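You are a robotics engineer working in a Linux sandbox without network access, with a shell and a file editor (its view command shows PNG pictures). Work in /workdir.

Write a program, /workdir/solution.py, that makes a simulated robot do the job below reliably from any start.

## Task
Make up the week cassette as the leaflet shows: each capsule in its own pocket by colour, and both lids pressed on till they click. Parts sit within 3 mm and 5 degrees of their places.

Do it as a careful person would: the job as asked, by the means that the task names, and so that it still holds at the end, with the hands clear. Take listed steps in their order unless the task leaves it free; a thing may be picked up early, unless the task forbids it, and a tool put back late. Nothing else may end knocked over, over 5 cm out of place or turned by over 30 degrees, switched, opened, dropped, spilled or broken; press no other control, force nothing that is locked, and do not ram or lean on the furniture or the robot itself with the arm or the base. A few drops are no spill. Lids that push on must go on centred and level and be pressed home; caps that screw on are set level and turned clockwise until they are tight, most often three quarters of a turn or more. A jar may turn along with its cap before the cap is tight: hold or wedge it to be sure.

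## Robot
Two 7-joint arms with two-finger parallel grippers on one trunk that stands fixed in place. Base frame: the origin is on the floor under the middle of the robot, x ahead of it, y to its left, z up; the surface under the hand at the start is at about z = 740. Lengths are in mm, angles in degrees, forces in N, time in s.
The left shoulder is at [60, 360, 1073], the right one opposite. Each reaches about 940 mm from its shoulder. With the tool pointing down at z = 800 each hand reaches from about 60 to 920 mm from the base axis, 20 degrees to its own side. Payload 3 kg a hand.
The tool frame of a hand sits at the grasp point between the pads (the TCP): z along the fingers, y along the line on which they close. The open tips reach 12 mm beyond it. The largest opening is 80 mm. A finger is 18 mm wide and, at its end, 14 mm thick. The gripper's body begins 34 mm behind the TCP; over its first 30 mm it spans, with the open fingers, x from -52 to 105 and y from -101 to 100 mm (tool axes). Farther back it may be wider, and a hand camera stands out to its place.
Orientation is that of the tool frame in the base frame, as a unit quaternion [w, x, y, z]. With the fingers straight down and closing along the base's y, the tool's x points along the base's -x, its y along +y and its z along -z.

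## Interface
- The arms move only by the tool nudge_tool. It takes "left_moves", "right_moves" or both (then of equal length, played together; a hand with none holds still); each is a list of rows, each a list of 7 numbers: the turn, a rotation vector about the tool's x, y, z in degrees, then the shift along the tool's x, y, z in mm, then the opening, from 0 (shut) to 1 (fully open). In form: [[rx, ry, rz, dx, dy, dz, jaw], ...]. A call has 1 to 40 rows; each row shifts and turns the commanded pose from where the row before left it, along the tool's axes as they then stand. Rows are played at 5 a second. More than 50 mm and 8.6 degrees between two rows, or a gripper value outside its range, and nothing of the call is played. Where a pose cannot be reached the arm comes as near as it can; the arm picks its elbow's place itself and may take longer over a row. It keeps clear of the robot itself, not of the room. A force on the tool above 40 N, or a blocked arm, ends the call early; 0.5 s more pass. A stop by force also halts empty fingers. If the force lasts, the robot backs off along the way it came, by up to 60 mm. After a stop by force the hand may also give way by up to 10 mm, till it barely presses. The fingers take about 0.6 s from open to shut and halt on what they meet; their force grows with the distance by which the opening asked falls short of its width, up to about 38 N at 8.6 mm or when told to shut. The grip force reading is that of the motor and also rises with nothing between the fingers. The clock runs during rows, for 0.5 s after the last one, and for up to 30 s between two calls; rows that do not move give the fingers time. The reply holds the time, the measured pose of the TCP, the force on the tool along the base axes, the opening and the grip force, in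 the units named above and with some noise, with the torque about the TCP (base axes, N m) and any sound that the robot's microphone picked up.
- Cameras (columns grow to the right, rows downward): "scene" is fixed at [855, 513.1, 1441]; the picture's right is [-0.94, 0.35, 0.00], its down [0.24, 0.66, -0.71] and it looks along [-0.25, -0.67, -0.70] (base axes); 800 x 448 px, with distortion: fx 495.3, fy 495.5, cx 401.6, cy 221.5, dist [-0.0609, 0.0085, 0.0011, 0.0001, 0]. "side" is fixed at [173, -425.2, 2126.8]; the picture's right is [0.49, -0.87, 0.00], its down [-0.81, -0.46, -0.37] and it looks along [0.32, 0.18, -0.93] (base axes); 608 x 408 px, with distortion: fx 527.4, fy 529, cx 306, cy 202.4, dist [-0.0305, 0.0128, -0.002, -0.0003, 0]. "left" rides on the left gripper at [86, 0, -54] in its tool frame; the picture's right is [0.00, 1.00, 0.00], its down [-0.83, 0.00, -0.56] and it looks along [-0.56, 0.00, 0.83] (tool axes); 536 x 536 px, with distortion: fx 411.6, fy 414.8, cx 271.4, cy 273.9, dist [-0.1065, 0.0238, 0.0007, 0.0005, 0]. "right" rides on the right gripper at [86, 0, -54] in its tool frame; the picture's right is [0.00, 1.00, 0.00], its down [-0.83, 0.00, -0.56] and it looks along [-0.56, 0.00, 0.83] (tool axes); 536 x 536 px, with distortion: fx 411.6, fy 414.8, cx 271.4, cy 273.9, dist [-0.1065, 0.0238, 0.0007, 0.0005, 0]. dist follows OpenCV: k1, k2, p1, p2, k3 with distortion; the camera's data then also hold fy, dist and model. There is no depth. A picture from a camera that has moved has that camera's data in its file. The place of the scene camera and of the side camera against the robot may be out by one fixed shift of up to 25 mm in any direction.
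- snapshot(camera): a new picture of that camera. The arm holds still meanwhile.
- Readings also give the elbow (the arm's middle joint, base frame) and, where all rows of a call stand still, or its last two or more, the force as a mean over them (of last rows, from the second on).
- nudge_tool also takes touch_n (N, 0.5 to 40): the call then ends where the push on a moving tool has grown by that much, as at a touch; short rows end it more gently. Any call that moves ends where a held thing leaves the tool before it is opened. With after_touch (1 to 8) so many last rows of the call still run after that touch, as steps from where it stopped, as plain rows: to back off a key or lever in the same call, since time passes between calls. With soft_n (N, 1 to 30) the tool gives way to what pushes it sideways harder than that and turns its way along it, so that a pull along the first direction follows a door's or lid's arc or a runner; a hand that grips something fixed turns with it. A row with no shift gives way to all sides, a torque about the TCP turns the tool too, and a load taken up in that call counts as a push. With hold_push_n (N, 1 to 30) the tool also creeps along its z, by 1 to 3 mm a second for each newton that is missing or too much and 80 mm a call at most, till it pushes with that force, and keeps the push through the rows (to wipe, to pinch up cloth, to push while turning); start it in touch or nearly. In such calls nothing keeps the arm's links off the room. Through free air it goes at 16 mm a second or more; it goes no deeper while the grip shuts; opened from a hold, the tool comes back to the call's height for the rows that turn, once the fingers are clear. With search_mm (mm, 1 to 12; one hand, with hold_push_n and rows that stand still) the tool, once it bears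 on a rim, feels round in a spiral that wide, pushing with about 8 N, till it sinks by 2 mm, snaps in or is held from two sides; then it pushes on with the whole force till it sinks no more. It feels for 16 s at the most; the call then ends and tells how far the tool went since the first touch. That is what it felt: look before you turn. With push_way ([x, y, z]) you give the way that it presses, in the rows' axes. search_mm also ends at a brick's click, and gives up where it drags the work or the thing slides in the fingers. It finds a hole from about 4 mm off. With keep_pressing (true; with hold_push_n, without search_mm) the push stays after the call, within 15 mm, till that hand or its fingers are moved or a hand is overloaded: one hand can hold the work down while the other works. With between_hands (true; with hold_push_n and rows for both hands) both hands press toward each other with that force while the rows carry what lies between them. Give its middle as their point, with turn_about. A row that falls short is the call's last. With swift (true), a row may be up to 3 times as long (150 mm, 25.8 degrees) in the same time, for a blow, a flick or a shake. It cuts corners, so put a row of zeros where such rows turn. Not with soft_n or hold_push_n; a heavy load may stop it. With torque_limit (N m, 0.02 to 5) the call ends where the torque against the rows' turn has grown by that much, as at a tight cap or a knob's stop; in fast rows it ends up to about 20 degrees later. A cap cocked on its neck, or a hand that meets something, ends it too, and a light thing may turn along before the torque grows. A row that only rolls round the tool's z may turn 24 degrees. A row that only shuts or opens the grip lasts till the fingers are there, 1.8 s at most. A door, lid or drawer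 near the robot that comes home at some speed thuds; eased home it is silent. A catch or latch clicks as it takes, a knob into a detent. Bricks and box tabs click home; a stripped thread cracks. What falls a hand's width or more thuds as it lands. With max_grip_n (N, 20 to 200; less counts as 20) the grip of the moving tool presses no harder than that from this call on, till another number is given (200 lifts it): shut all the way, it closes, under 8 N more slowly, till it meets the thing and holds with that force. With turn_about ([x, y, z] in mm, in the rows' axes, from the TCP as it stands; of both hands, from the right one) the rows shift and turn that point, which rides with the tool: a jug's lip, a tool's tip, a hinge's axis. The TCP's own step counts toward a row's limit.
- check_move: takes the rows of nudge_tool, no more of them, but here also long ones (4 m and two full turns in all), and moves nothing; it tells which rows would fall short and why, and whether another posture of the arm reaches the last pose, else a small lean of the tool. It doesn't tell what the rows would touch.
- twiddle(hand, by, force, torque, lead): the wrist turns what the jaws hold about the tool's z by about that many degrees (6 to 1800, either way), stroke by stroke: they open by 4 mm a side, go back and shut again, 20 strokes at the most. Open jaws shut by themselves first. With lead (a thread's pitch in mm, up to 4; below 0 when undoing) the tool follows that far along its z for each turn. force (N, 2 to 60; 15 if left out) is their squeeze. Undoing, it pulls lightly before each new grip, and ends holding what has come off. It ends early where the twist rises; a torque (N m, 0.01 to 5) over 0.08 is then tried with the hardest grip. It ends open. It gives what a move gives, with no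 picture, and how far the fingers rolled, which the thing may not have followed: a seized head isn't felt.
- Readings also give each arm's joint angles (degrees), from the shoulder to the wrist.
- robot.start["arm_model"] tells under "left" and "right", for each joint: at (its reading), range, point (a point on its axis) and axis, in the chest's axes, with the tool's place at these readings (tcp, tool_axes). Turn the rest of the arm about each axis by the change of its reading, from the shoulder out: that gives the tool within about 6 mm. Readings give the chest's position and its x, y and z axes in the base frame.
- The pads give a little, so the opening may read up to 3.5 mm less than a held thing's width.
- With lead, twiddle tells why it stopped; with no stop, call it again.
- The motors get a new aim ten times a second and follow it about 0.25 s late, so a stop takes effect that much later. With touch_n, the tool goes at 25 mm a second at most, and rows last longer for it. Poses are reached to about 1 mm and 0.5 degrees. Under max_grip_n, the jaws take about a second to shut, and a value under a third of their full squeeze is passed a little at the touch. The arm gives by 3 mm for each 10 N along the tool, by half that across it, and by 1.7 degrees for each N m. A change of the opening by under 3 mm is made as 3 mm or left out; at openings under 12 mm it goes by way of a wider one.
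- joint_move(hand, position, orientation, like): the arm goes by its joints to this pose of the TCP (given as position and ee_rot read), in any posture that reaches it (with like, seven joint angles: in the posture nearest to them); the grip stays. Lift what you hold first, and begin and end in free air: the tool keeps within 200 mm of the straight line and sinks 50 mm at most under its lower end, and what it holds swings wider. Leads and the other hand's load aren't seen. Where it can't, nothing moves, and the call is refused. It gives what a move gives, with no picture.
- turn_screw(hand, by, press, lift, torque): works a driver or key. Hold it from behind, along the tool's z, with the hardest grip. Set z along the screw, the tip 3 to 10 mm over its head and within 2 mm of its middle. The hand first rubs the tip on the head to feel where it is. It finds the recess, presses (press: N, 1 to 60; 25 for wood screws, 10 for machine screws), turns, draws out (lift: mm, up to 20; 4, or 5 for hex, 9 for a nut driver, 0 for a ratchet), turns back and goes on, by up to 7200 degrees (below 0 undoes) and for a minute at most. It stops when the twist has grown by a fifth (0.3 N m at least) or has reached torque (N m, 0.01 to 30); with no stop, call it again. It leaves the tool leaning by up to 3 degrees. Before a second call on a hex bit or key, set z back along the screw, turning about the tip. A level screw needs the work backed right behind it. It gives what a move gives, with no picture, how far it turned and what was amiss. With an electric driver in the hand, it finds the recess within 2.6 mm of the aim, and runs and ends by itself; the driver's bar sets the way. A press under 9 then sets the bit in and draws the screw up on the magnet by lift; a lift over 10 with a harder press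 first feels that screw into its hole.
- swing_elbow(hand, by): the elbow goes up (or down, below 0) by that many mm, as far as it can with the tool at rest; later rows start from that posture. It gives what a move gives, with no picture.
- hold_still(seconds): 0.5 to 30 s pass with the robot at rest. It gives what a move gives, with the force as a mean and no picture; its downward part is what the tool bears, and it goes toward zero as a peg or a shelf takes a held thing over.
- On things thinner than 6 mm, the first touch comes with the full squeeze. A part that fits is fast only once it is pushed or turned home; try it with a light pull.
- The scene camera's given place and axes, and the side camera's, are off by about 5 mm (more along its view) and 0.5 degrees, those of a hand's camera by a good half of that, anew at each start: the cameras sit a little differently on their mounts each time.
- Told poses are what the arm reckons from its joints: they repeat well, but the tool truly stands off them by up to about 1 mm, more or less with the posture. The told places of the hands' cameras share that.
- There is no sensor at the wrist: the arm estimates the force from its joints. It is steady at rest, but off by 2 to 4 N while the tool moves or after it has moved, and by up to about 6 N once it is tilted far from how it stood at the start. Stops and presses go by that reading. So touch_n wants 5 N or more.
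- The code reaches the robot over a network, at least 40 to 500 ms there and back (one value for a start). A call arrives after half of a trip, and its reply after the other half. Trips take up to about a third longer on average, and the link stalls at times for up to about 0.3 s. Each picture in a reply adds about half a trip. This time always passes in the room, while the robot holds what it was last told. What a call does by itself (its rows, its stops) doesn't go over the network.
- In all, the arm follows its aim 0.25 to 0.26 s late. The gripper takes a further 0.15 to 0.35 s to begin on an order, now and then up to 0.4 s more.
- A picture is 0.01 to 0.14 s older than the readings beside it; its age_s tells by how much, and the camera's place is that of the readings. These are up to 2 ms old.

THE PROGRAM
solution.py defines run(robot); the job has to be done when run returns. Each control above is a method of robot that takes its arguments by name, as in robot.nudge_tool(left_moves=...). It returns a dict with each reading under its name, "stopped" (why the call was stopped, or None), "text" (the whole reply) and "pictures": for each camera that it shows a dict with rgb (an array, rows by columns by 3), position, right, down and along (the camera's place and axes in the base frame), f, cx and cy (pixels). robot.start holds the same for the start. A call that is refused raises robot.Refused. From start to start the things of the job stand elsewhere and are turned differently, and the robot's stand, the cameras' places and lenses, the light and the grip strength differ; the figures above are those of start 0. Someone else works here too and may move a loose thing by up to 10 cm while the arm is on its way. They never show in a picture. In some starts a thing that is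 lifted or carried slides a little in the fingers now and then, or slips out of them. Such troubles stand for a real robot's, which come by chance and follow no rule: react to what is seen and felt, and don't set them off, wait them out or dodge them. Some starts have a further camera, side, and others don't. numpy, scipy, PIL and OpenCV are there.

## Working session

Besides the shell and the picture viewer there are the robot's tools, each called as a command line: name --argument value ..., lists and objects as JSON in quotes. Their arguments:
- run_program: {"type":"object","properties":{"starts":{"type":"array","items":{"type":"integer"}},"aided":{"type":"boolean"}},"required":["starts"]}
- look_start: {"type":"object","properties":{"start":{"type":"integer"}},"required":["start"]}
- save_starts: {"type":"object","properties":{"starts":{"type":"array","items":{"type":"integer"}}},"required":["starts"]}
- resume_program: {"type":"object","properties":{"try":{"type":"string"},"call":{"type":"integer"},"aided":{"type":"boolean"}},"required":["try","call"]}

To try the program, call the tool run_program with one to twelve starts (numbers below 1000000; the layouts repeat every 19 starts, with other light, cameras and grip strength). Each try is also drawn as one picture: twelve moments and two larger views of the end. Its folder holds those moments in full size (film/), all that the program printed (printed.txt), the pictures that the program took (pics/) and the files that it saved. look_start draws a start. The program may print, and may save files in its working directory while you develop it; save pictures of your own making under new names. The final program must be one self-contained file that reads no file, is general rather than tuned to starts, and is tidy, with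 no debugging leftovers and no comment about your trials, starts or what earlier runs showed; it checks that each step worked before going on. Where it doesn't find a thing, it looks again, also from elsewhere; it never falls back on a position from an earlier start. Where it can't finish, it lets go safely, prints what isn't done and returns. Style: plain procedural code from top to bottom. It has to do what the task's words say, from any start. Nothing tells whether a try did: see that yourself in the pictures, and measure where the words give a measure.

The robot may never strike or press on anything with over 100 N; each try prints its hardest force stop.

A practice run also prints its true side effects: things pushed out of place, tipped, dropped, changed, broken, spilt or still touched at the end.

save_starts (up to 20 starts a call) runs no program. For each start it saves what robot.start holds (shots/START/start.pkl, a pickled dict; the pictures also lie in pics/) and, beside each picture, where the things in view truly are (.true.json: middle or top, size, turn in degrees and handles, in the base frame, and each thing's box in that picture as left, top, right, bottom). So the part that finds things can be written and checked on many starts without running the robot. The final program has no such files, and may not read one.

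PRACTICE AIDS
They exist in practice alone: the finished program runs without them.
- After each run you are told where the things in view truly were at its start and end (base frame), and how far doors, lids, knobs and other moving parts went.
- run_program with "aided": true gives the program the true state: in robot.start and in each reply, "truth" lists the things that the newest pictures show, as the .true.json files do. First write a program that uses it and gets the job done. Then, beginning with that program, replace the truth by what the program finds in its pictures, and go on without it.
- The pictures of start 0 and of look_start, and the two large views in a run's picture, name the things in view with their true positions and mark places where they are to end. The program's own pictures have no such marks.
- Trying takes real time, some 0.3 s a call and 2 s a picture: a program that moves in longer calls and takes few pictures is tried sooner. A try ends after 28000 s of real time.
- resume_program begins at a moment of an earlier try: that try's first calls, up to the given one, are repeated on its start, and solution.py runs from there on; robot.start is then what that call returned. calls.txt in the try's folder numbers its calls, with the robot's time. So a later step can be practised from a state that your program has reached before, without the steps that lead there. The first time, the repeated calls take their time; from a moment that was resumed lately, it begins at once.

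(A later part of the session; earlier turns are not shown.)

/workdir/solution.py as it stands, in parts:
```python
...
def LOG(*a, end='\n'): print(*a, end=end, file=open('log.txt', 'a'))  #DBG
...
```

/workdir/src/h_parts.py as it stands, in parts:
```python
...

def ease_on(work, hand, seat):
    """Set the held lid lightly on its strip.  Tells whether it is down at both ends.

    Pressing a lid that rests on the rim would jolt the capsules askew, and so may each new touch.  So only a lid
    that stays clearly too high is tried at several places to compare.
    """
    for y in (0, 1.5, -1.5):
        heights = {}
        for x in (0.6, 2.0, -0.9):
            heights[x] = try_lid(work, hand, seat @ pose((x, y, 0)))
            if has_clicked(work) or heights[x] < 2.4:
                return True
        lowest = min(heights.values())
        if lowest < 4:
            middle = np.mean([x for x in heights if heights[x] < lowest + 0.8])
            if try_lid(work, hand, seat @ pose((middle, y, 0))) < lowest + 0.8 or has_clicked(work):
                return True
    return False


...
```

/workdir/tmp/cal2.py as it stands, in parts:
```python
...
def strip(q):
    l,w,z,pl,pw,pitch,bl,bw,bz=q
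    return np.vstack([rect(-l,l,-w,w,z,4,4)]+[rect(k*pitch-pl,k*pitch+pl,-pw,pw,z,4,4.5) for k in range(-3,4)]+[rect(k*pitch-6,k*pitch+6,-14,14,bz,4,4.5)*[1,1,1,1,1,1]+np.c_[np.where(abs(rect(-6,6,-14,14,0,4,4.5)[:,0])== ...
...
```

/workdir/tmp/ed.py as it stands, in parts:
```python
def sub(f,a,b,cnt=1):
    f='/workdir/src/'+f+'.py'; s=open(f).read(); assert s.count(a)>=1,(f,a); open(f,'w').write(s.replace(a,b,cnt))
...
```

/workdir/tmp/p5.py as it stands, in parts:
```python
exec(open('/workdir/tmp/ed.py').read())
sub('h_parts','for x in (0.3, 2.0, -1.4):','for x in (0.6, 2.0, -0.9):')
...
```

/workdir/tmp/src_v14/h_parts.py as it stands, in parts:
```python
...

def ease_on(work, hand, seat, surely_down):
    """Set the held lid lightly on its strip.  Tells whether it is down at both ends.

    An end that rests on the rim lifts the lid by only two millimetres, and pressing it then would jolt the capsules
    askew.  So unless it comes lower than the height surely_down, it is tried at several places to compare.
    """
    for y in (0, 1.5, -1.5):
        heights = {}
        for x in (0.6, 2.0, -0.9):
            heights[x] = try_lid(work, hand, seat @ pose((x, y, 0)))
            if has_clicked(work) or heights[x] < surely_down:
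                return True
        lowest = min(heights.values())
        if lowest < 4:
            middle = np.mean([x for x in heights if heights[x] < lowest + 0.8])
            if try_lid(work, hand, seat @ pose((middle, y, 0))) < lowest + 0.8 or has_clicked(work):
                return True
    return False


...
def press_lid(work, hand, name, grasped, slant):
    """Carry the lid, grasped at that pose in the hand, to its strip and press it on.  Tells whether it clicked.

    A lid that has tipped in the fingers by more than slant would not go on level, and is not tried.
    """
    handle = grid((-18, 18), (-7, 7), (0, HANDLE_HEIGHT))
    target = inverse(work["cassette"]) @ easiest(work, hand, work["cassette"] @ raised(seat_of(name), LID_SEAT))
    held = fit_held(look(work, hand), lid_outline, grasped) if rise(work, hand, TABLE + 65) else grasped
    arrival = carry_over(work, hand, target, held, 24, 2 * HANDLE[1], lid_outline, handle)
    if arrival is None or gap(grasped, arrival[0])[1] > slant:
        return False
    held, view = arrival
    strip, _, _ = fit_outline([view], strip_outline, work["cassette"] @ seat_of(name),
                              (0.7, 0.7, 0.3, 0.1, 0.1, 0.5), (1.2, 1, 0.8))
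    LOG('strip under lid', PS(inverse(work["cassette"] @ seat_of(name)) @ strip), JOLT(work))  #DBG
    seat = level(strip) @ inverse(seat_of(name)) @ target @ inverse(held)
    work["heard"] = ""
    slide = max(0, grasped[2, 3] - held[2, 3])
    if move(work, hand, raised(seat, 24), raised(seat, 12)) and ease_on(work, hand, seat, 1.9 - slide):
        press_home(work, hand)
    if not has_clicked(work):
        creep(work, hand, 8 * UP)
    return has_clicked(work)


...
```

```bash
cd /workdir; sed -n '/=== lids/,$p' runs/064_start143/log.txt | sed -n '/^opened/,$p' | sed 's/\(   #[0-9]* \)\{2,\}/ #.. /g' | grep -v '^settle\|pocket\|skew' | cut -c1-150 | grep -v '^ *#[0-9]* cassette' | head -110; sed -n '/^def free_place/,/^def [a-z]/p' src/*.py
```

```text
opened 
   #92 part (710.4 -450.7 748.9 y94.8 l1.3,0.0) 1.08 T[612 -176 755 y179 t0]
   #93 part (709.6 -453.9 751.9 y94.2 l-0.2,0.9) 1.03 T[612 -176 755 y179 t0]
grasp (-0.7 -0.5 -0.6 y-0.1 l0.1,-0.2)
   #94 held (6.6 0.0 -14.4 y0.0 l0.0,0.2) 0.92 (7.1 -0.3 -14.1 y0.1 l-0.3,0.1) 0.97
   #95 held (6.6 0.0 -14.4 y0.0 l0.0,0.2) 0.42 (9.1 0.4 -21.9 y0.5 l0.2,4.5) 0.92
   #96 held (9.1 0.4 -21.9 y0.5 l0.2,4.5) 0.81 (8.4 0.6 -20.9 y1.0 l0.4,3.1) 0.93
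cassette (608.3 -145.8 754.3 y179.4 l0.2,0.1) 0.88 0.58 pol 0.7 first 1.58 T[608 -146 747 y179 t0]
SET ASIDE (590.0 -30.0 747.5 y0.0 l0.0,0.0)
stopped right in row 17 (right hand): touch (583.8 -29.3 767.7 y-0.2 l-0.2,-0.6)
   #104 part (589.6 -29.6 748.0 y-0.4 l1.3,0.2) 0.98 T[613 -116 755 y179 t0]
   #105 part (591.2 -29.5 747.8 y-0.2 l0.3,0.4) 1.03 T[613 -116 755 y179 t0]
grasp (-0.4 -0.0 -0.4 y0.1 l-0.4,-0.1)
   #106 held (6.4 0.0 -14.5 y0.0 l0.0,0.1) 0.96 (6.4 0.0 -15.4 y0.2 l0.1,0.2) 0.93
   #107 held (6.4 0.0 -14.5 y0.0 l0.0,0.1) 0.58 (6.4 -0.4 -18.6 y0.0 l-0.1,0.5) 0.97
   #108 held (6.4 -0.4 -18.6 y0.0 l-0.1,0.5) 0.96 (6.4 -0.0 -18.2 y0.0 l0.1,0.7) 0.96
cassette (608.3 -145.8 754.1 y179.4 l0.1,0.0) 0.89 0.57 pol 0.7 first 1.59 T[608 -146 747 y179 t0]
SET ASIDE (590.0 -30.0 747.5 y0.0 l0.0,0.0)
stopped right in row 20 (right hand): touch (583.9 -29.4 766.0 y0.1 l0.1,-0.1)
  stroke right (0.5 0.0 -1.3 y-0.1 l-0.2,0.0) -1.2 [2.0, -0.8, 0.0] -> -1.2 [4.8, -1.9, 2.3]
   #117 part (589.7 -29.4 747.2 y0.7 l2.2,0.3) 0.96 T[612 -115 755 y180 t0]
   #118 part (589.7 -29.6 747.7 y0.1 l0.3,-0.0) 1.01 T[612 -115 755 y180 t0]
grasp (0.5 0.4 0.4 y-0.1 l0.2,-0.3)
   #119 held (5.4 0.0 -15.3 y0.0 l0.0,0.3) 0.95 (6.0 -0.0 -15.1 y0.2 l0.0,0.6) 0.95
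stopped right in row 10 (right hand): the held thing left the tool; the commanded pose is now the measured one (478.3 -112.0 805.7 y-0.5 l-0.2,-0.3)
off goal right (548.4 -115.1 805.3 y-0.5 l-0.0,-0.3) (478.3 -112.0 805.7 y-0.5 l-0.2,-0.3) [50.7, 20.9, -17.5, 139.1, 16.0, 21.5, 19.8]
SET ASIDE (480.0 -30.0 747.5 y0.0 l0.0,0.0)
MISHAP
 #.. lids 0.87(482.8 -65.9 754.6 y2.6 l-20.3,0.1) 0.84(604.4 -179.1 766.4 y179.4 l-12.5,0.2)
parts (607.0 -145.8 754.2 y179.5 l0.1,0.1) mat (672.8 152.6 748.2 y178.9 l-0.0,-0.0) (482.8 -65.9 754.6 y2.6 l-20.3,0.1)
capsules
   #129 part (483.4 -65.8 755.2 y2.6 l-20.5,-0.3) 0.81 T[612 -115 755 y180 t0]
   #130 part (482.9 -65.9 755.6 y2.5 l-20.5,-0.2) 0.91 T[612 -115 755 y180 t0]
confirmed (482.9 -65.9 755.6 y2.5 l-20.5,-0.2)
   #131 part (483.7 -65.7 754.9 y2.7 l-20.0,-0.3) 0.8 T[612 -115 755 y180 t0]
   #132 part (482.8 -65.8 755.4 y2.5 l-20.1,-0.3) 0.93 T[612 -115 755 y180 t0]
grasp (0.1 -0.3 1.0 y-0.1 l-0.0,-0.1)
SET ASIDE (480.0 -30.0 747.5 y0.0 l0.0,0.0)
stopped right in row 21 (right hand): touch (474.2 -29.1 764.4 y0.2 l-0.2,0.2)
   #140 part (479.8 -29.4 748.1 y0.3 l1.3,0.4) 0.96 T[612 -115 755 y180 t0]
   #141 part (480.3 -29.2 747.3 y0.2 l0.3,-0.0) 0.95 T[612 -115 755 y180 t0]
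grasp (-0.1 -0.7 -0.1 y0.0 l0.1,-0.2)
   #142 held (6.0 0.0 -14.8 y0.0 l0.0,0.2) 0.84 (6.4 -0.1 -14.1 y0.1 l-0.1,0.1) 0.92
stopped right in row 10 (right hand): the held thing left the tool; the commanded pose is now the measured one (532.1 -115.2 805.7 y-0.2 l-0.2,0.0)
off goal right (547.6 -115.1 805.0 y-0.4 l-0.0,-0.2) (532.1 -115.2 805.7 y-0.2 l-0.2,0.0) [46.0, 25.9, -16.9, 129.9, 16.5, 26.2, 16.0]
SET ASIDE (530.0 -30.0 747.5 y0.0 l0.0,0.0)
MISHAP
 #.. lids 0.96(606.8 -174.3 762.8 y-0.4 l2.6,0.3) 0.55(496.5 -116.1 764.5 y-0.2 l26.7,-5.4)
parts (606.6 -144.6 753.6 y179.5 l0.0,0.1) mat (670.6 152.2 748.3 y179.0 l-0.0,-0.0) (496.5 -116.1 764.5 y-0.2 l26.7,-5.4)
capsules
   #152 part (498.3 -116.7 755.3 y-1.4 l8.6,0.0) 0.64 T[612 -115 755 y180 t0]
   #153 part (497.7 -118.6 761.8 y-3.4 l12.2,2.0) 0.76 T[612 -115 755 y180 t0]
confirmed (497.7 -118.6 761.8 y-3.4 l12.2,2.0)
   #154 part (502.8 -117.0 753.5 y-6.3 l6.1,-4.1) 0.85 T[612 -115 755 y180 t0]
   #155 part (501.2 -118.5 758.6 y-6.2 l7.7,-6.1) 0.79 T[612 -115 755 y180 t0]
grasp (0.6 0.5 3.2 y0.4 l0.1,-0.3)
SET ASIDE (490.0 -30.0 747.5 y0.0 l0.0,0.0)
   #163 part (487.2 -30.4 748.0 y-0.0 l1.5,0.5) 0.9 T[613 -116 755 y180 t0]
   #164 part (487.6 -30.1 747.6 y-0.1 l-1.0,0.2) 0.94 T[613 -116 755 y180 t0]
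grasp (0.5 -0.2 0.5 y0.0 l-0.2,0.3)
   #165 held (5.6 0.0 -15.4 y0.0 l0.0,-0.3) 0.69 (6.7 0.1 -15.0 y-0.1 l-0.1,-0.2) 0.9
   #166 held (6.7 0.1 -15.0 y-0.1 l-0.1,-0.2) 0.93 (6.6 -0.2 -15.9 y0.4 l-0.2,-2.3) 0.93
   #167 held (6.7 0.1 -15.0 y-0.1 l-0.1,-0.2) 0.94 (6.3 -0.4 -16.8 y0.3 l-0.3,-1.3) 0.89
cassette (607.8 -145.9 754.3 y179.6 l0.3,0.1) 0.89 0.59 pol 0.72 first 1.61 T[608 -145 747 y180 t0]
strip under lid (-0.7 0.1 0.1 y0.1 l0.0,0.0) JOLT E6:2>0
stopped right in row 25 (right hand): touch (602.4 -115.4 782.1 y-0.3 l-0.1,0.3)
lowered (-0.3 0.7 0.8 y-0.2 l-0.2,0.1) [0.9, -0.6, 0.0] 
heard snap
pressed 17.1 4.1 [-7.3, -3.0, 28.5] 
eased 3.8 [0.8, -0.9, 1.3] 
opened 
   #168 final lid morning (-0.6 -0.4 1.7 y-0.0 l-0.2,0.1) 0.8
   #169 final lid evening (-0.9 -0.2 2.0 y0.0 l-1.6,-0.0) 0.88
def free_place(work, hand, half):
    """The nearest flat and free place of that half size that both arms reach with ease."""
    spots = grid(np.arange(430, 700, 10), np.arange(-120, 200, 10), 0)
    around = ground_height(work, spots[:, None] + grid(*[np.arange(-size, size + 1, 4) for size in half], 0), None, 3.0)
    reach = np.maximum(*[np.linalg.norm((spots - shoulder)[:, :2], axis=1) for shoulder in work["shoulder"].values()])
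    costs = np.linalg.norm((spots - hand_pose(work, hand)[:3, 3])[:, :2], axis=1) + 10 * np.maximum(reach - 735, 0)
    best = np.argmin(costs + 1e4 * (np.ptp(around, axis=1) > 0) + 1e4 * (around[:, 0] > TABLE + MAT_FLOOR))
    return pose(spots[best] + around[best, 0] * UP)


def lay_down(work, hand, held, colour):
```

```bash
cd /workdir; cp tmp/src_v14/h_parts.py src/h_parts.py; python3 - <<'EOF'
exec(open('/workdir/tmp/ed.py').read())
sub('h_parts','''def ease_on(work, hand, seat, surely_down):
    """Set the held lid lightly on its strip.  Tells whether it is down at both ends.

    An end that rests on the rim lifts the lid by only two millimetres, and pressing it then would jolt the capsules
    askew.  So unless it comes lower than the height surely_down, it is tried at several places to compare.
    """''','''def ease_on(work, hand, seat):
    """Set the held lid lightly on its strip.  Tells whether it is down at both ends.

    Pressing a lid that rests on the rim would jolt the capsules askew, and so may each new touch.  So only a lid
    that stays clearly too high is tried at several places to compare.
    """''')
sub('h_parts',"heights[x] < surely_down:","heights[x] < 3:")
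sub('h_parts','''    slide = max(0, grasped[2, 3] - held[2, 3])
''','')
sub('h_parts',"ease_on(work, hand, seat, 1.9 - slide)","ease_on(work, hand, seat)")
EOF
diff -r tmp/src_v14 src; python3 tmp/build.py; cp solution.py tmp/final_v15.py; cp -r src tmp/src_v15; python3 tmp/lint.py solution.py; grep -c "DBG\|LOG(" solution.py; diff tmp/final_v14.py solution.py | wc -l
```

```text
diff -r tmp/src_v14/h_parts.py src/h_parts.py
229c229
< def ease_on(work, hand, seat, surely_down):
---
> def ease_on(work, hand, seat):
232,233c232,233
<     An end that rests on the rim lifts the lid by only two millimetres, and pressing it then would jolt the capsules
<     askew.  So unless it comes lower than the height surely_down, it is tried at several places to compare.
---
>     Pressing a lid that rests on the rim would jolt the capsules askew, and so may each new touch.  So only a lid
>     that stays clearly too high is tried at several places to compare.
239c239
<             if has_clicked(work) or heights[x] < surely_down:
---
>             if has_clicked(work) or heights[x] < 3:
278,279c278
<     slide = max(0, grasped[2, 3] - held[2, 3])
<     if move(work, hand, raised(seat, 24), raised(seat, 12)) and ease_on(work, hand, seat, 1.9 - slide):
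---
>     if move(work, hand, raised(seat, 24), raised(seat, 12)) and ease_on(work, hand, seat):
unused top ['run']
unused in drawing_outline {'eye'}
unused in find_mount {'eye'}
UNDEFINED in park {'suppress'}
1867 lines; 0 over 120
0
19
```

run_program --starts '[154,155,156,157,158,159,160,161,162,163,164,165]'

```text
start 154: the program ran to its end; ended at 805 s after 468 calls; force stops 0; side effects: none; picture: runs/065_start154/film.png
truly, at the start (base frame, mm): week cassette middle [681.0, -155.0, 747.0], turned -66.0 degrees; morning strip middle [429.0, -335.0, 749.0], turned 106.0 degrees; moringa capsule middle [476.0, 53.0, 745.0], turned 43.0 degrees; beetroot capsule middle [687.0, 172.0, 749.0], turned 12.0 degrees; moringa capsule middle [586.0, 115.0, 749.0], turned -21.0 degrees; beetroot capsule middle [705.0, 109.0, 749.0], turned 104.0 degrees; moringa capsule middle [606.0, 46.0, 749.0], turned -77.0 degrees; calcium capsule middle [747.0, 177.0, 749.0], turned -2.0 degrees; calcium capsule middle [768.0, 109.0, 749.0], turned -179.0 degrees; evening strip middle [631.0, -421.0, 753.0], turned -90.0 degrees; black seed capsule middle [623.0, 216.0, 749.0], turned -2.0 degrees; calcium capsule middle [718.0, 262.0, 749.0], turned 94.0 degrees; black seed capsule middle [639.0, 166.0, 749.0], turned -105.0 degrees; beetroot capsule middle [683.0, 222.0, 749.0], turned -2.0 degrees; black seed capsule middle [632.0, 117.0, 749.0], turned -2.0 degrees; moringa capsule middle [556.0, 177.0, 749.0], turned -173.0 degrees
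truly, at the end (base frame, mm): week cassette middle [681.0, -155.0, 747.0], turned -65.0 degrees; morning strip middle [706.0, -140.0, 755.0], turned -65.0 degrees; moringa capsule middle [698.0, -123.0, 758.0], turned 24.0 degrees; beetroot capsule middle [653.0, -169.0, 758.0], turned -156.0 degrees; moringa capsule middle [717.0, -163.0, 758.0], turned -155.0 degrees; beetroot capsule middle [688.0, -103.0, 758.0], turned 25.0 degrees; moringa capsule middle [681.0, -82.0, 758.0], turned -155.0 degrees; calcium capsule middle [635.0, -129.0, 758.0], turned -155.0 degrees; calcium capsule middle [725.0, -184.0, 758.0], turned -154.0 degrees; evening strip middle [652.0, -165.0, 755.0], turned -65.0 degrees; black seed capsule middle [683.0, -228.0, 758.0], turned 25.0 degrees; calcium capsule middle [735.0, -203.0, 758.0], turned 24.0 degrees; black seed capsule middle [644.0, -149.0, 758.0], turned -155.0 degrees; beetroot capsule middle [706.0, -143.0, 758.0], turned -155.0 degrees; black seed capsule middle [663.0, -188.0, 758.0], turned 25.0 degrees; moringa capsule middle [672.0, -208.0, 758.0], turned -155.0 degrees
The cassette is made up and both lids have clicked.

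start 155: the program ran to its end; ended at 1102 s after 611 calls; force stops 0; side effects: none; picture: runs/065_start155/film.png
truly, at the start (base frame, mm): week cassette middle [643.0, -177.0, 747.0], turned -100.0 degrees; morning strip middle [441.0, -377.0, 749.0], turned 88.0 degrees; moringa capsule middle [580.0, 119.0, 749.0], turned 0.0 degrees; beetroot capsule middle [700.0, 120.0, 749.0], turned 7.0 degrees; moringa capsule middle [486.0, 113.0, 745.0], turned -13.0 degrees; beetroot capsule middle [724.0, 69.0, 749.0], turned -59.0 degrees; moringa capsule middle [500.0, 13.0, 745.0], turned 49.0 degrees; calcium capsule middle [760.0, 120.0, 749.0], turned -7.0 degrees; calcium capsule middle [760.0, 70.0, 749.0], turned 7.0 degrees; evening strip middle [636.0, -501.0, 753.0], turned -92.0 degrees; black seed capsule middle [639.0, 169.0, 749.0], turned -7.0 degrees; calcium capsule middle [744.0, 176.0, 749.0], turned 156.0 degrees; black seed capsule middle [640.0, 119.0, 749.0], turned -7.0 degrees; beetroot capsule middle [683.0, 151.0, 749.0], turned -159.0 degrees; black seed capsule middle [655.0, 86.0, 749.0], turned 133.0 degrees; moringa capsule middle [602.0, 199.0, 749.0], turned -97.0 degrees
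truly, at the end (base frame, mm): week cassette middle [643.0, -180.0, 747.0], turned -100.0 degrees; morning strip middle [674.0, -182.0, 755.0], turned -100.0 degrees; moringa capsule middle [669.0, -207.0, 758.0], turned -9.0 degrees; beetroot capsule middle [672.0, -184.0, 758.0], turned -11.0 degrees; moringa capsule middle [677.0, -164.0, 758.0], turned 169.0 degrees; beetroot capsule middle [680.0, -142.0, 758.0], turned 169.0 degrees; moringa capsule middle [684.0, -121.0, 758.0], turned -10.0 degrees; calcium capsule middle [622.0, -132.0, 758.0], turned -10.0 degrees; calcium capsule middle [664.0, -230.0, 758.0], turned 170.0 degrees; evening strip middle [614.0, -171.0, 755.0], turned -100.0 degrees; black seed capsule middle [609.0, -196.0, 758.0], turned -10.0 degrees; calcium capsule middle [662.0, -251.0, 758.0], turned -10.0 degrees; black seed capsule middle [603.0, -240.0, 758.0], turned 169.0 degrees; beetroot capsule middle [614.0, -176.0, 758.0], turned 170.0 degrees; black seed capsule middle [616.0, -153.0, 758.0], turned 170.0 degrees; moringa capsule middle [605.0, -219.0, 758.0], turned 170.0 degrees
The cassette is made up and both lids have clicked.

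start 156: the program ran to its end; ended at 953 s after 456 calls; force stops 0; side effects: none; picture: runs/065_start156/film.png
truly, at the start (base frame, mm): week cassette middle [656.0, -113.0, 747.0], turned 163.0 degrees; morning strip middle [561.0, -366.0, 753.0], turned -92.0 degrees; moringa capsule middle [456.0, 232.0, 745.0], turned 48.0 degrees; beetroot capsule middle [707.0, 206.0, 749.0], turned 7.0 degrees; moringa capsule middle [500.0, 144.0, 745.0], turned 148.0 degrees; beetroot capsule middle [706.0, 156.0, 749.0], turned 7.0 degrees; moringa capsule middle [498.0, 67.0, 745.0], turned -4.0 degrees; calcium capsule middle [785.0, 202.0, 749.0], turned 31.0 degrees; calcium capsule middle [773.0, 118.0, 749.0], turned -45.0 degrees; evening strip middle [629.0, -368.0, 753.0], turned -92.0 degrees; black seed capsule middle [647.0, 290.0, 749.0], turned 56.0 degrees; calcium capsule middle [739.0, 292.0, 749.0], turned -86.0 degrees; black seed capsule middle [669.0, 194.0, 749.0], turned 133.0 degrees; beetroot capsule middle [707.0, 256.0, 749.0], turned -7.0 degrees; black seed capsule middle [646.0, 156.0, 749.0], turned -7.0 degrees; moringa capsule middle [497.0, 284.0, 745.0], turned 59.0 degrees
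truly, at the end (base frame, mm): week cassette middle [657.0, -113.0, 747.0], turned 163.0 degrees; morning strip middle [653.0, -142.0, 755.0], turned 163.0 degrees; moringa capsule middle [712.0, -162.0, 758.0], turned 71.0 degrees; beetroot capsule middle [650.0, -140.0, 758.0], turned -108.0 degrees; moringa capsule middle [672.0, -146.0, 758.0], turned 73.0 degrees; beetroot capsule middle [667.0, -84.0, 758.0], turned -107.0 degrees; moringa capsule middle [624.0, -72.0, 758.0], turned -107.0 degrees; calcium capsule middle [708.0, -97.0, 758.0], turned -107.0 degrees; calcium capsule middle [587.0, -122.0, 758.0], turned -107.0 degrees; evening strip middle [670.0, -86.0, 755.0], turned 163.0 degrees; black seed capsule middle [604.0, -66.0, 758.0], turned 73.0 degrees; calcium capsule middle [607.0, -127.0, 758.0], turned -106.0 degrees; black seed capsule middle [729.0, -103.0, 758.0], turned 73.0 degrees; beetroot capsule middle [692.0, -154.0, 758.0], turned -107.0 degrees; black seed capsule middle [646.0, -78.0, 758.0], turned -109.0 degrees; moringa capsule middle [630.0, -134.0, 758.0], turned 73.0 degrees
The cassette is made up and both lids have clicked.

start 157: the program ran to its end; ended at 814 s after 491 calls; force stops 0; side effects: none; picture: runs/065_start157/film.png
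truly, at the start (base frame, mm): week cassette middle [693.0, -38.0, 747.0], turned 2.0 degrees; morning strip middle [615.0, -303.0, 753.0], turned -86.0 degrees; moringa capsule middle [557.0, 247.0, 745.0], turned -18.0 degrees; beetroot capsule middle [728.0, 273.0, 749.0], turned 166.0 degrees; moringa capsule middle [593.0, 186.0, 749.0], turned 26.0 degrees; beetroot capsule middle [745.0, 200.0, 749.0], turned 7.0 degrees; moringa capsule middle [531.0, 115.0, 745.0], turned 26.0 degrees; calcium capsule middle [805.0, 250.0, 749.0], turned -7.0 degrees; calcium capsule middle [792.0, 224.0, 749.0], turned 15.0 degrees; evening strip middle [683.0, -299.0, 753.0], turned -86.0 degrees; black seed capsule middle [679.0, 333.0, 749.0], turned 123.0 degrees; calcium capsule middle [762.0, 345.0, 749.0], turned -156.0 degrees; black seed capsule middle [685.0, 250.0, 749.0], turned -7.0 degrees; beetroot capsule middle [745.0, 300.0, 749.0], turned -7.0 degrees; black seed capsule middle [685.0, 200.0, 749.0], turned -7.0 degrees; moringa capsule middle [491.0, 198.0, 745.0], turned -138.0 degrees
truly, at the end (base frame, mm): week cassette middle [695.0, -39.0, 747.0], turned 2.0 degrees; morning strip middle [691.0, -9.0, 755.0], turned 2.0 degrees; moringa capsule middle [673.0, -9.0, 758.0], turned -89.0 degrees; beetroot capsule middle [694.0, -9.0, 758.0], turned 92.0 degrees; moringa capsule middle [740.0, -67.0, 758.0], turned 93.0 degrees; beetroot capsule middle [652.0, -11.0, 758.0], turned -88.0 degrees; moringa capsule middle [717.0, -6.0, 758.0], turned 91.0 degrees; calcium capsule middle [762.0, -7.0, 758.0], turned -88.0 degrees; calcium capsule middle [740.0, -5.0, 758.0], turned -88.0 degrees; evening strip middle [692.0, -69.0, 755.0],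 turned 2.0 degrees; black seed capsule middle [718.0, -69.0, 758.0], turned 93.0 degrees; calcium capsule middle [653.0, -70.0, 758.0], turned 92.0 degrees; black seed capsule middle [629.0, -73.0, 758.0], turned -88.0 degrees; beetroot capsule middle [696.0, -68.0, 758.0], turned -87.0 degrees; black seed capsule middle [674.0, -70.0, 758.0], turned -88.0 degrees; moringa capsule middle [629.0, -12.0, 758.0], turned -87.0 degrees
The cassette is made up and both lids have clicked.

start 158: the program ran to its end; ended at 860 s after 518 calls; force stops 0; side effects: none; picture: runs/065_start158/film.png
truly, at the start (base frame, mm): week cassette middle [665.0, -183.0, 747.0], turned -152.0 degrees; morning strip middle [463.0, -428.0, 749.0], turned -100.0 degrees; moringa capsule middle [547.0, 136.0, 745.0], turned 38.0 degrees; beetroot capsule middle [752.0, 111.0, 749.0], turned -24.0 degrees; moringa capsule middle [503.0, -53.0, 745.0], turned -101.0 degrees; beetroot capsule middle [727.0, 28.0, 749.0], turned 102.0 degrees; moringa capsule middle [545.0, -54.0, 745.0], turned -40.0 degrees; calcium capsule middle [795.0, 108.0, 749.0], turned 137.0 degrees; calcium capsule middle [805.0, 50.0, 749.0], turned 7.0 degrees; evening strip middle [674.0, -458.0, 753.0], turned -103.0 degrees; black seed capsule middle [685.0, 150.0, 749.0], turned -7.0 degrees; calcium capsule middle [786.0, 172.0, 749.0], turned -125.0 degrees; black seed capsule middle [685.0, 100.0, 749.0], turned -7.0 degrees; beetroot capsule middle [745.0, 150.0, 749.0], turned -7.0 degrees; black seed capsule middle [685.0, 50.0, 749.0], turned -7.0 degrees; moringa capsule middle [606.0, 146.0, 749.0], turned -168.0 degrees
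truly, at the end (base frame, mm): week cassette middle [664.0, -184.0, 747.0], turned -152.0 degrees; morning strip middle [682.0, -209.0, 755.0], turned -151.0 degrees; moringa capsule middle [698.0, -199.0, 758.0], turned 119.0 degrees; beetroot capsule middle [678.0, -211.0, 758.0], turned -61.0 degrees; moringa capsule middle [737.0, -181.0, 758.0], turned -61.0 degrees; beetroot capsule middle [717.0, -189.0, 758.0], turned 120.0 degrees; moringa capsule middle [659.0, -222.0, 758.0], turned -61.0 degrees; calcium capsule middle [689.0, -137.0, 758.0], turned 118.0 degrees; calcium capsule middle [639.0, -232.0, 758.0], turned 118.0 degrees; evening strip middle [652.0, -156.0, 755.0], turned -152.0 degrees; black seed capsule middle [630.0, -170.0, 758.0], turned -61.0 degrees; calcium capsule middle [620.0, -243.0, 758.0], turned -62.0 degrees; black seed capsule middle [591.0, -189.0, 758.0], turned -62.0 degrees; beetroot capsule middle [648.0, -159.0, 758.0], turned -62.0 degrees; black seed capsule middle [706.0, -126.0, 758.0], turned 119.0 degrees; moringa capsule middle [610.0, -179.0, 758.0], turned 119.0 degrees
The cassette is made up and both lids have clicked.

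start 159: the program ran to its end; ended at 1601 s after 832 calls; force stops 0; side effects: none; picture: runs/065_start159/film.png
truly, at the start (base frame, mm): week cassette middle [676.0, -114.0, 747.0], turned 159.0 degrees; morning strip middle [450.0, -265.0, 749.0], turned 119.0 degrees; moringa capsule middle [603.0, 214.0, 749.0], turned 102.0 degrees; beetroot capsule middle [698.0, 224.0, 749.0], turned 11.0 degrees; moringa capsule middle [556.0, 179.0, 749.0], turned 114.0 degrees; beetroot capsule middle [715.0, 187.0, 749.0], turned 45.0 degrees; moringa capsule middle [606.0, 74.0, 749.0], turned 88.0 degrees; calcium capsule middle [757.0, 228.0, 749.0], turned -3.0 degrees; calcium capsule middle [785.0, 194.0, 749.0], turned -155.0 degrees; evening strip middle [649.0, -376.0, 753.0], turned -90.0 degrees; black seed capsule middle [643.0, 253.0, 749.0], turned 154.0 degrees; calcium capsule middle [754.0, 278.0, 749.0], turned 4.0 degrees; black seed capsule middle [638.0, 220.0, 749.0], turned -3.0 degrees; beetroot capsule middle [690.0, 311.0, 749.0], turned -166.0 degrees; black seed capsule middle [658.0, 152.0, 749.0], turned -41.0 degrees; moringa capsule middle [452.0, 305.0, 745.0], turned 158.0 degrees
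truly, at the end (base frame, mm): week cassette middle [676.0, -113.0, 747.0], turned 159.0 degrees; morning strip middle [669.0, -143.0, 755.0], turned 159.0 degrees; moringa capsule middle [644.0, -133.0, 758.0], turned 71.0 degrees; beetroot capsule middle [665.0, -142.0, 758.0], turned -111.0 degrees; moringa capsule middle [645.0, -69.0, 758.0], turned 73.0 degrees; beetroot capsule middle [706.0, -158.0, 758.0], turned 70.0 degrees; moringa capsule middle [726.0, -165.0, 758.0], turned 66.0 degrees; calcium capsule middle [625.0, -126.0, 758.0], turned -110.0 degrees; calcium capsule middle [726.0, -102.0, 758.0], turned 69.0 degrees; evening strip middle [690.0, -87.0, 755.0], turned 159.0 degrees; black seed capsule middle [665.0, -77.0, 758.0], turned 73.0 degrees; calcium capsule middle [602.0, -119.0, 758.0], turned -113.0 degrees; black seed capsule middle [624.0, -62.0, 758.0], turned -111.0 degrees; beetroot capsule middle [686.0, -86.0, 758.0], turned 68.0 degrees; black seed capsule middle [707.0, -92.0, 758.0], turned -113.0 degrees; moringa capsule middle [684.0, -150.0, 758.0], turned 70.0 degrees
The cassette is made up and both lids have clicked.

start 160: the program ran to its end; ended at 898 s after 482 calls; force stops 0; side effects: none; picture: runs/065_start160/film.png
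truly, at the start (base frame, mm): week cassette middle [601.0, -214.0, 747.0], turned 176.0 degrees; morning strip middle [550.0, -454.0, 753.0], turned -98.0 degrees; moringa capsule middle [559.0, 145.0, 749.0], turned 125.0 degrees; beetroot capsule middle [695.0, 150.0, 749.0], turned 7.0 degrees; moringa capsule middle [465.0, 20.0, 745.0], turned -69.0 degrees; beetroot capsule middle [695.0, 100.0, 749.0], turned 7.0 degrees; moringa capsule middle [508.0, -10.0, 745.0], turned 85.0 degrees; calcium capsule middle [721.0, 125.0, 749.0], turned 178.0 degrees; calcium capsule middle [755.0, 100.0, 749.0], turned 7.0 degrees; evening strip middle [618.0, -463.0, 753.0], turned -98.0 degrees; black seed capsule middle [625.0, 243.0, 749.0], turned 147.0 degrees; calcium capsule middle [779.0, 244.0, 750.0], turned -73.0 degrees; black seed capsule middle [623.0, 175.0, 749.0], turned -130.0 degrees; beetroot capsule middle [695.0, 200.0, 749.0], turned -7.0 degrees; black seed capsule middle [635.0, 100.0, 749.0], turned -7.0 degrees; moringa capsule middle [552.0, 244.0, 750.0], turned 73.0 degrees
truly, at the end (base frame, mm): week cassette middle [601.0, -214.0, 747.0], turned 177.0 degrees; morning strip middle [604.0, -245.0, 755.0], turned 177.0 degrees; moringa capsule middle [622.0, -244.0, 758.0], turned 87.0 degrees; beetroot capsule middle [602.0, -184.0, 758.0], turned -93.0 degrees; moringa capsule middle [665.0, -249.0, 758.0], turned -94.0 degrees; beetroot capsule middle [644.0, -248.0, 758.0], turned 85.0 degrees; moringa capsule middle [579.0, -243.0, 758.0], turned 86.0 degrees; calcium capsule middle [557.0, -244.0, 758.0], turned 87.0 degrees; calcium capsule middle [534.0, -242.0, 758.0], turned -95.0 degrees; evening strip middle [607.0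, -185.0, 755.0], turned 177.0 degrees; black seed capsule middle [536.0, -180.0, 758.0], turned 86.0 degrees; calcium capsule middle [646.0, -187.0, 758.0], turned -93.0 degrees; black seed capsule middle [580.0, -183.0, 758.0], turned -94.0 degrees; beetroot capsule middle [600.0, -246.0, 758.0], turned -93.0 degrees; black seed capsule middle [624.0, -187.0, 758.0], turned 86.0 degrees; moringa capsule middle [558.0, -182.0, 758.0], turned 87.0 degrees
The cassette is made up and both lids have clicked.

start 161: the program ran to its end; ended at 1316 s after 647 calls; force stops 0; side effects: none; picture: runs/065_start161/film.png
truly, at the start (base frame, mm): week cassette middle [616.0, -265.0, 747.0], turned -92.0 degrees; morning strip middle [594.0, -558.0, 753.0], turned -92.0 degrees; moringa capsule middle [484.0, 97.0, 745.0], turned -78.0 degrees; beetroot capsule middle [695.0, 100.0, 749.0], turned 7.0 degrees; moringa capsule middle [558.0, 34.0, 749.0], turned 146.0 degrees; beetroot capsule middle [701.0, 63.0, 749.0], turned 164.0 degrees; moringa capsule middle [567.0, -44.0, 749.0], turned 172.0 degrees; calcium capsule middle [776.0, 122.0, 749.0], turned -160.0 degrees; calcium capsule middle [757.0, 28.0, 749.0], turned 121.0 degrees; evening strip middle [650.0, -569.0, 753.0], turned -89.0 degrees; black seed capsule middle [627.0, 217.0, 745.0], turned -2.0 degrees; calcium capsule middle [753.0, 193.0, 749.0], turned 37.0 degrees; black seed capsule middle [670.0, 156.0, 749.0], turned 143.0 degrees; beetroot capsule middle [699.0, 199.0, 749.0], turned 166.0 degrees; black seed capsule middle [612.0, 41.0, 749.0], turned -168.0 degrees; moringa capsule middle [437.0, 127.0, 745.0], turned 151.0 degrees
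truly, at the end (base frame, mm): week cassette middle [617.0, -265.0, 747.0], turned -92.0 degrees; morning strip middle [647.0, -263.0, 755.0], turned -92.0 degrees; moringa capsule middle [648.0, -200.0, 758.0], turned 179.0 degrees; beetroot capsule middle [646.0, -268.0, 758.0], turned -2.0 degrees; moringa capsule middle [647.0, -289.0, 758.0], turned -2.0 degrees; beetroot capsule middle [649.0, -223.0, 758.0], turned -2.0 degrees; moringa capsule middle [586.0, -309.0, 758.0], turned 179.0 degrees; calcium capsule middle [645.0, -332.0, 758.0], turned -2.0 degrees; calcium capsule middle [645.0, -311.0, 758.0], turned 179.0 degrees; evening strip middle [587.0, -261.0, 755.0], turned -91.0 degrees; black seed capsule middle [586.0, -332.0, 758.0], turned 179.0 degrees; calcium capsule middle [587.0, -222.0, 758.0], turned -1.0 degrees; black seed capsule middle [585.0, -287.0, 758.0], turned -1.0 degrees; beetroot capsule middle [588.0, -265.0, 758.0], turned -3.0 degrees; black seed capsule middle [588.0, -200.0, 758.0], turned 177.0 degrees; moringa capsule middle [648.0, -245.0, 758.0], turned 0.0 degrees
The cassette is made up and both lids have clicked.

start 162: the program ran to its end; ended at 861 s after 464 calls; force stops 0; side effects: none; picture: runs/065_start162/film.png
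truly, at the start (base frame, mm): week cassette middle [608.0, -145.0, 747.0], turned 179.0 degrees; morning strip middle [574.0, -487.0, 753.0], turned -84.0 degrees; moringa capsule middle [582.0, 179.0, 749.0], turned -1.0 degrees; beetroot capsule middle [702.0, 177.0, 749.0], turned 6.0 degrees; moringa capsule middle [563.0, 146.0, 749.0], turned 148.0 degrees; beetroot capsule middle [699.0, 117.0, 749.0], turned -119.0 degrees; moringa capsule middle [580.0, 35.0, 750.0], turned 111.0 degrees; calcium capsule middle [744.0, 183.0, 749.0], turned -138.0 degrees; calcium capsule middle [771.0, 115.0, 749.0], turned 95.0 degrees; evening strip middle [639.0, -455.0, 753.0], turned -86.0 degrees; black seed capsule middle [661.0, 244.0, 749.0], turned -34.0 degrees; calcium capsule middle [738.0, 270.0, 749.0], turned -67.0 degrees; black seed capsule middle [642.0, 178.0, 749.0], turned -8.0 degrees; beetroot capsule middle [703.0, 227.0, 749.0], turned -8.0 degrees; black seed capsule middle [633.0, 144.0, 749.0], turned 33.0 degrees; moringa capsule middle [460.0, 216.0, 745.0], turned 173.0 degrees
truly, at the end (base frame, mm): week cassette middle [610.0, -146.0, 747.0], turned -180.0 degrees; morning strip middle [615.0, -177.0, 755.0], turned -180.0 degrees; moringa capsule middle [589.0, -177.0, 758.0], turned -89.0 degrees; beetroot capsule middle [611.0, -117.0, 758.0], turned -90.0 degrees; moringa capsule middle [676.0, -176.0, 758.0], turned 89.0 degrees; beetroot capsule middle [610.0, -178.0, 758.0], turned -90.0 degrees; moringa capsule middle [567.0, -115.0, 758.0], turned 90.0 degrees; calcium capsule middle [566.0, -178.0, 758.0], turned -89.0 degrees; calcium capsule middle [545.0, -176.0, 758.0], turned 91.0 degrees; evening strip middle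 [614.0, -116.0, 755.0], turned -180.0 degrees; black seed capsule middle [631.0, -115.0, 758.0], turned -90.0 degrees; calcium capsule middle [655.0, -115.0, 758.0], turned -90.0 degrees; black seed capsule middle [589.0, -115.0, 758.0], turned -91.0 degrees; beetroot capsule middle [655.0, -177.0, 758.0], turned -90.0 degrees; black seed capsule middle [544.0, -116.0, 758.0], turned 88.0 degrees; moringa capsule middle [633.0, -177.0, 758.0], turned 91.0 degrees
The cassette is made up and both lids have clicked.

start 163: the program ran to its end; ended at 1100 s after 581 calls; force stops 0; side effects: none; picture: runs/065_start163/film.png
truly, at the start (base frame, mm): week cassette middle [694.0, -202.0, 747.0], turned -102.0 degrees; morning strip middle [623.0, -484.0, 753.0], turned -91.0 degrees; moringa capsule middle [620.0, 97.0, 749.0], turned 85.0 degrees; beetroot capsule middle [764.0, 80.0, 749.0], turned -145.0 degrees; moringa capsule middle [567.0, 34.0, 745.0], turned 100.0 degrees; beetroot capsule middle [751.0, 40.0, 749.0], turned 8.0 degrees; moringa capsule middle [651.0, 7.0, 749.0], turned -99.0 degrees; calcium capsule middle [801.0, 102.0, 749.0], turned -124.0 degrees; calcium capsule middle [810.0, 56.0, 749.0], turned 70.0 degrees; evening strip middle [681.0, -463.0, 753.0], turned -92.0 degrees; black seed capsule middle [690.0, 139.0, 749.0], turned -6.0 degrees; calcium capsule middle [810.0, 140.0, 749.0], turned 1.0 degrees; black seed capsule middle [671.0, 88.0, 749.0], turned 6.0 degrees; beetroot capsule middle [743.0, 184.0, 749.0], turned -54.0 degrees; black seed capsule middle [710.0, 29.0, 749.0], turned 5.0 degrees; moringa capsule middle [600.0, 167.0, 749.0], turned -131.0 degrees
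truly, at the end (base frame, mm): week cassette middle [694.0, -202.0, 747.0], turned -102.0 degrees; morning strip middle [725.0, -205.0, 755.0], turned -102.0 degrees; moringa capsule middle [737.0, -144.0, 758.0], turned -13.0 degrees; beetroot capsule middle [723.0, -209.0, 758.0], turned 168.0 degrees; moringa capsule middle [655.0, -239.0, 758.0], turned -13.0 degrees; beetroot capsule middle [734.0, -166.0, 758.0], turned -12.0 degrees; moringa capsule middle [730.0, -187.0, 758.0], turned 167.0 degrees; calcium capsule middle [709.0, -273.0, 758.0], turned 168.0 degrees; calcium capsule middle [674.0, -153.0, 758.0], turned -13.0 degrees; evening strip middle [666.0, -192.0, 755.0], turned -102.0 degrees; black seed capsule middle [650.0, -261.0, 758.0], turned -12.0 degrees; calcium capsule middle [715.0, -252.0, 758.0], turned 168.0 degrees; black seed capsule middle [659.0, -218.0, 758.0], turned -12.0 degrees; beetroot capsule middle [664.0, -196.0, 758.0], turned -12.0 degrees; black seed capsule middle [668.0, -175.0, 758.0], turned -13.0 degrees; moringa capsule middle [720.0, -230.0, 758.0], turned 169.0 degrees
The cassette is made up and both lids have clicked.

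start 164: the program ran to its end; ended at 805 s after 450 calls; force stops 0; side effects: none; picture: runs/065_start164/film.png
truly, at the start (base frame, mm): week cassette middle [621.0, -258.0, 747.0], turned 14.0 degrees; morning strip middle [568.0, -590.0, 753.0], turned -85.0 degrees; moringa capsule middle [589.0, 35.0, 749.0], turned -91.0 degrees; beetroot capsule middle [695.0, 50.0, 749.0], turned 7.0 degrees; moringa capsule middle [430.0, -50.0, 745.0], turned 39.0 degrees; beetroot capsule middle [701.0, -29.0, 749.0], turned 100.0 degrees; moringa capsule middle [481.0, -76.0, 745.0], turned -134.0 degrees; calcium capsule middle [766.0, 65.0, 749.0], turned 129.0 degrees; calcium capsule middle [766.0, -27.0, 749.0], turned 167.0 degrees; evening strip middle [636.0, -584.0, 753.0], turned -85.0 degrees; black seed capsule middle [668.0, 140.0, 749.0], turned -55.0 degrees; calcium capsule middle [725.0, 141.0, 749.0], turned -105.0 degrees; black seed capsule middle [617.0, 48.0, 749.0], turned 92.0 degrees; beetroot capsule middle [695.0, 100.0, 749.0], turned -7.0 degrees; black seed capsule middle [641.0, 12.0, 749.0], turned -167.0 degrees; moringa capsule middle [552.0, 95.0, 749.0], turned -38.0 degrees
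truly, at the end (base frame, mm): week cassette middle [621.0, -257.0, 747.0], turned 13.0 degrees; morning strip middle [611.0, -229.0, 755.0], turned 13.0 degrees; moringa capsule middle [671.0, -277.0, 758.0], turned -77.0 degrees; beetroot capsule middle [614.0, -227.0, 758.0], turned 103.0 degrees; moringa capsule middle [592.0, -234.0, 758.0], turned 102.0 degrees; beetroot capsule middle [571.0, -237.0, 758.0], turned 103.0 degrees; moringa capsule middle [550.0, -243.0, 758.0], turned -77.0 degrees; calcium capsule middle [678.0, -214.0, 758.0], turned 103.0 degrees; calcium capsule middle [658.0, -219.0, 758.0], turned -76.0 degrees; evening strip middle [625.0, -287.0, 755.0], turned 13.0 degrees; black seed capsule middle [692.0, -272.0, 758.0], turned -77.0 degrees; calcium capsule middle [585.0, -298.0, 758.0], turned -76.0 degrees; black seed capsule middle [650.0, -281.0, 758.0], turned 105.0 degrees; beetroot capsule middle [627.0, -285.0, 758.0], turned 102.0 degrees; black seed capsule middle [607.0, -292.0, 758.0], turned -77.0 degrees; moringa capsule middle [636.0, -224.0, 758.0], turned -77.0 degrees
The cassette is made up and both lids have clicked.

start 165: the program ran to its end; ended at 751 s after 457 calls; force stops 0; side effects: none; picture: runs/065_start165/film.png
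truly, at the start (base frame, mm): week cassette middle [608.0, -149.0, 747.0], turned -30.0 degrees; morning strip middle [548.0, -434.0, 753.0], turned -95.0 degrees; moringa capsule middle [472.0, 144.0, 745.0], turned -20.0 degrees; beetroot capsule middle [695.0, 150.0, 749.0], turned 7.0 degrees; moringa capsule middle [575.0, 100.0, 749.0], turned 0.0 degrees; beetroot capsule middle [715.0, 69.0, 749.0], turned -138.0 degrees; moringa capsule middle [579.0, 8.0, 749.0], turned 164.0 degrees; calcium capsule middle [755.0, 150.0, 749.0], turned -7.0 degrees; calcium capsule middle [766.0, 29.0, 749.0], turned -90.0 degrees; evening strip middle [616.0, -440.0, 753.0], turned -95.0 degrees; black seed capsule middle [611.0, 234.0, 749.0], turned 34.0 degrees; calcium capsule middle [755.0, 200.0, 749.0], turned 0.0 degrees; black seed capsule middle [635.0, 150.0, 749.0], turned -7.0 degrees; beetroot capsule middle [669.0, 185.0, 749.0], turned -28.0 degrees; black seed capsule middle [614.0, 112.0, 749.0], turned -175.0 degrees; moringa capsule middle [506.0, 214.0, 745.0], turned 125.0 degrees
truly, at the end (base frame, mm): week cassette middle [608.0, -149.0, 747.0], turned -31.0 degrees; morning strip middle [621.0, -122.0, 755.0], turned -31.0 degrees; moringa capsule middle [568.0, -91.0, 758.0], turned -120.0 degrees; beetroot capsule middle [593.0, -176.0, 758.0], turned -121.0 degrees; moringa capsule middle [606.0, -112.0, 758.0], turned -119.0 degrees; beetroot capsule middle [625.0, -124.0, 758.0], turned -121.0 degrees; moringa capsule middle [631.0, -199.0, 758.0], turned 59.0 degrees; calcium capsule middle [661.0, -147.0, 758.0], turned -121.0 degrees; calcium capsule middle [554.0, -153.0, 758.0], turned -120.0 degrees; evening strip middle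 [589.0, -174.0, 755.0], turned -31.0 degrees; black seed capsule middle [612.0, -187.0, 758.0], turned 56.0 degrees; calcium capsule middle [681.0, -159.0, 758.0], turned -121.0 degrees; black seed capsule middle [536.0, -143.0, 758.0], turned -119.0 degrees; beetroot capsule middle [586.0, -103.0, 758.0], turned -121.0 degrees; black seed capsule middle [575.0, -165.0, 758.0], turned 59.0 degrees; moringa capsule middle [642.0, -137.0, 758.0], turned 60.0 degrees
The cassette is made up and both lids have clicked.
```

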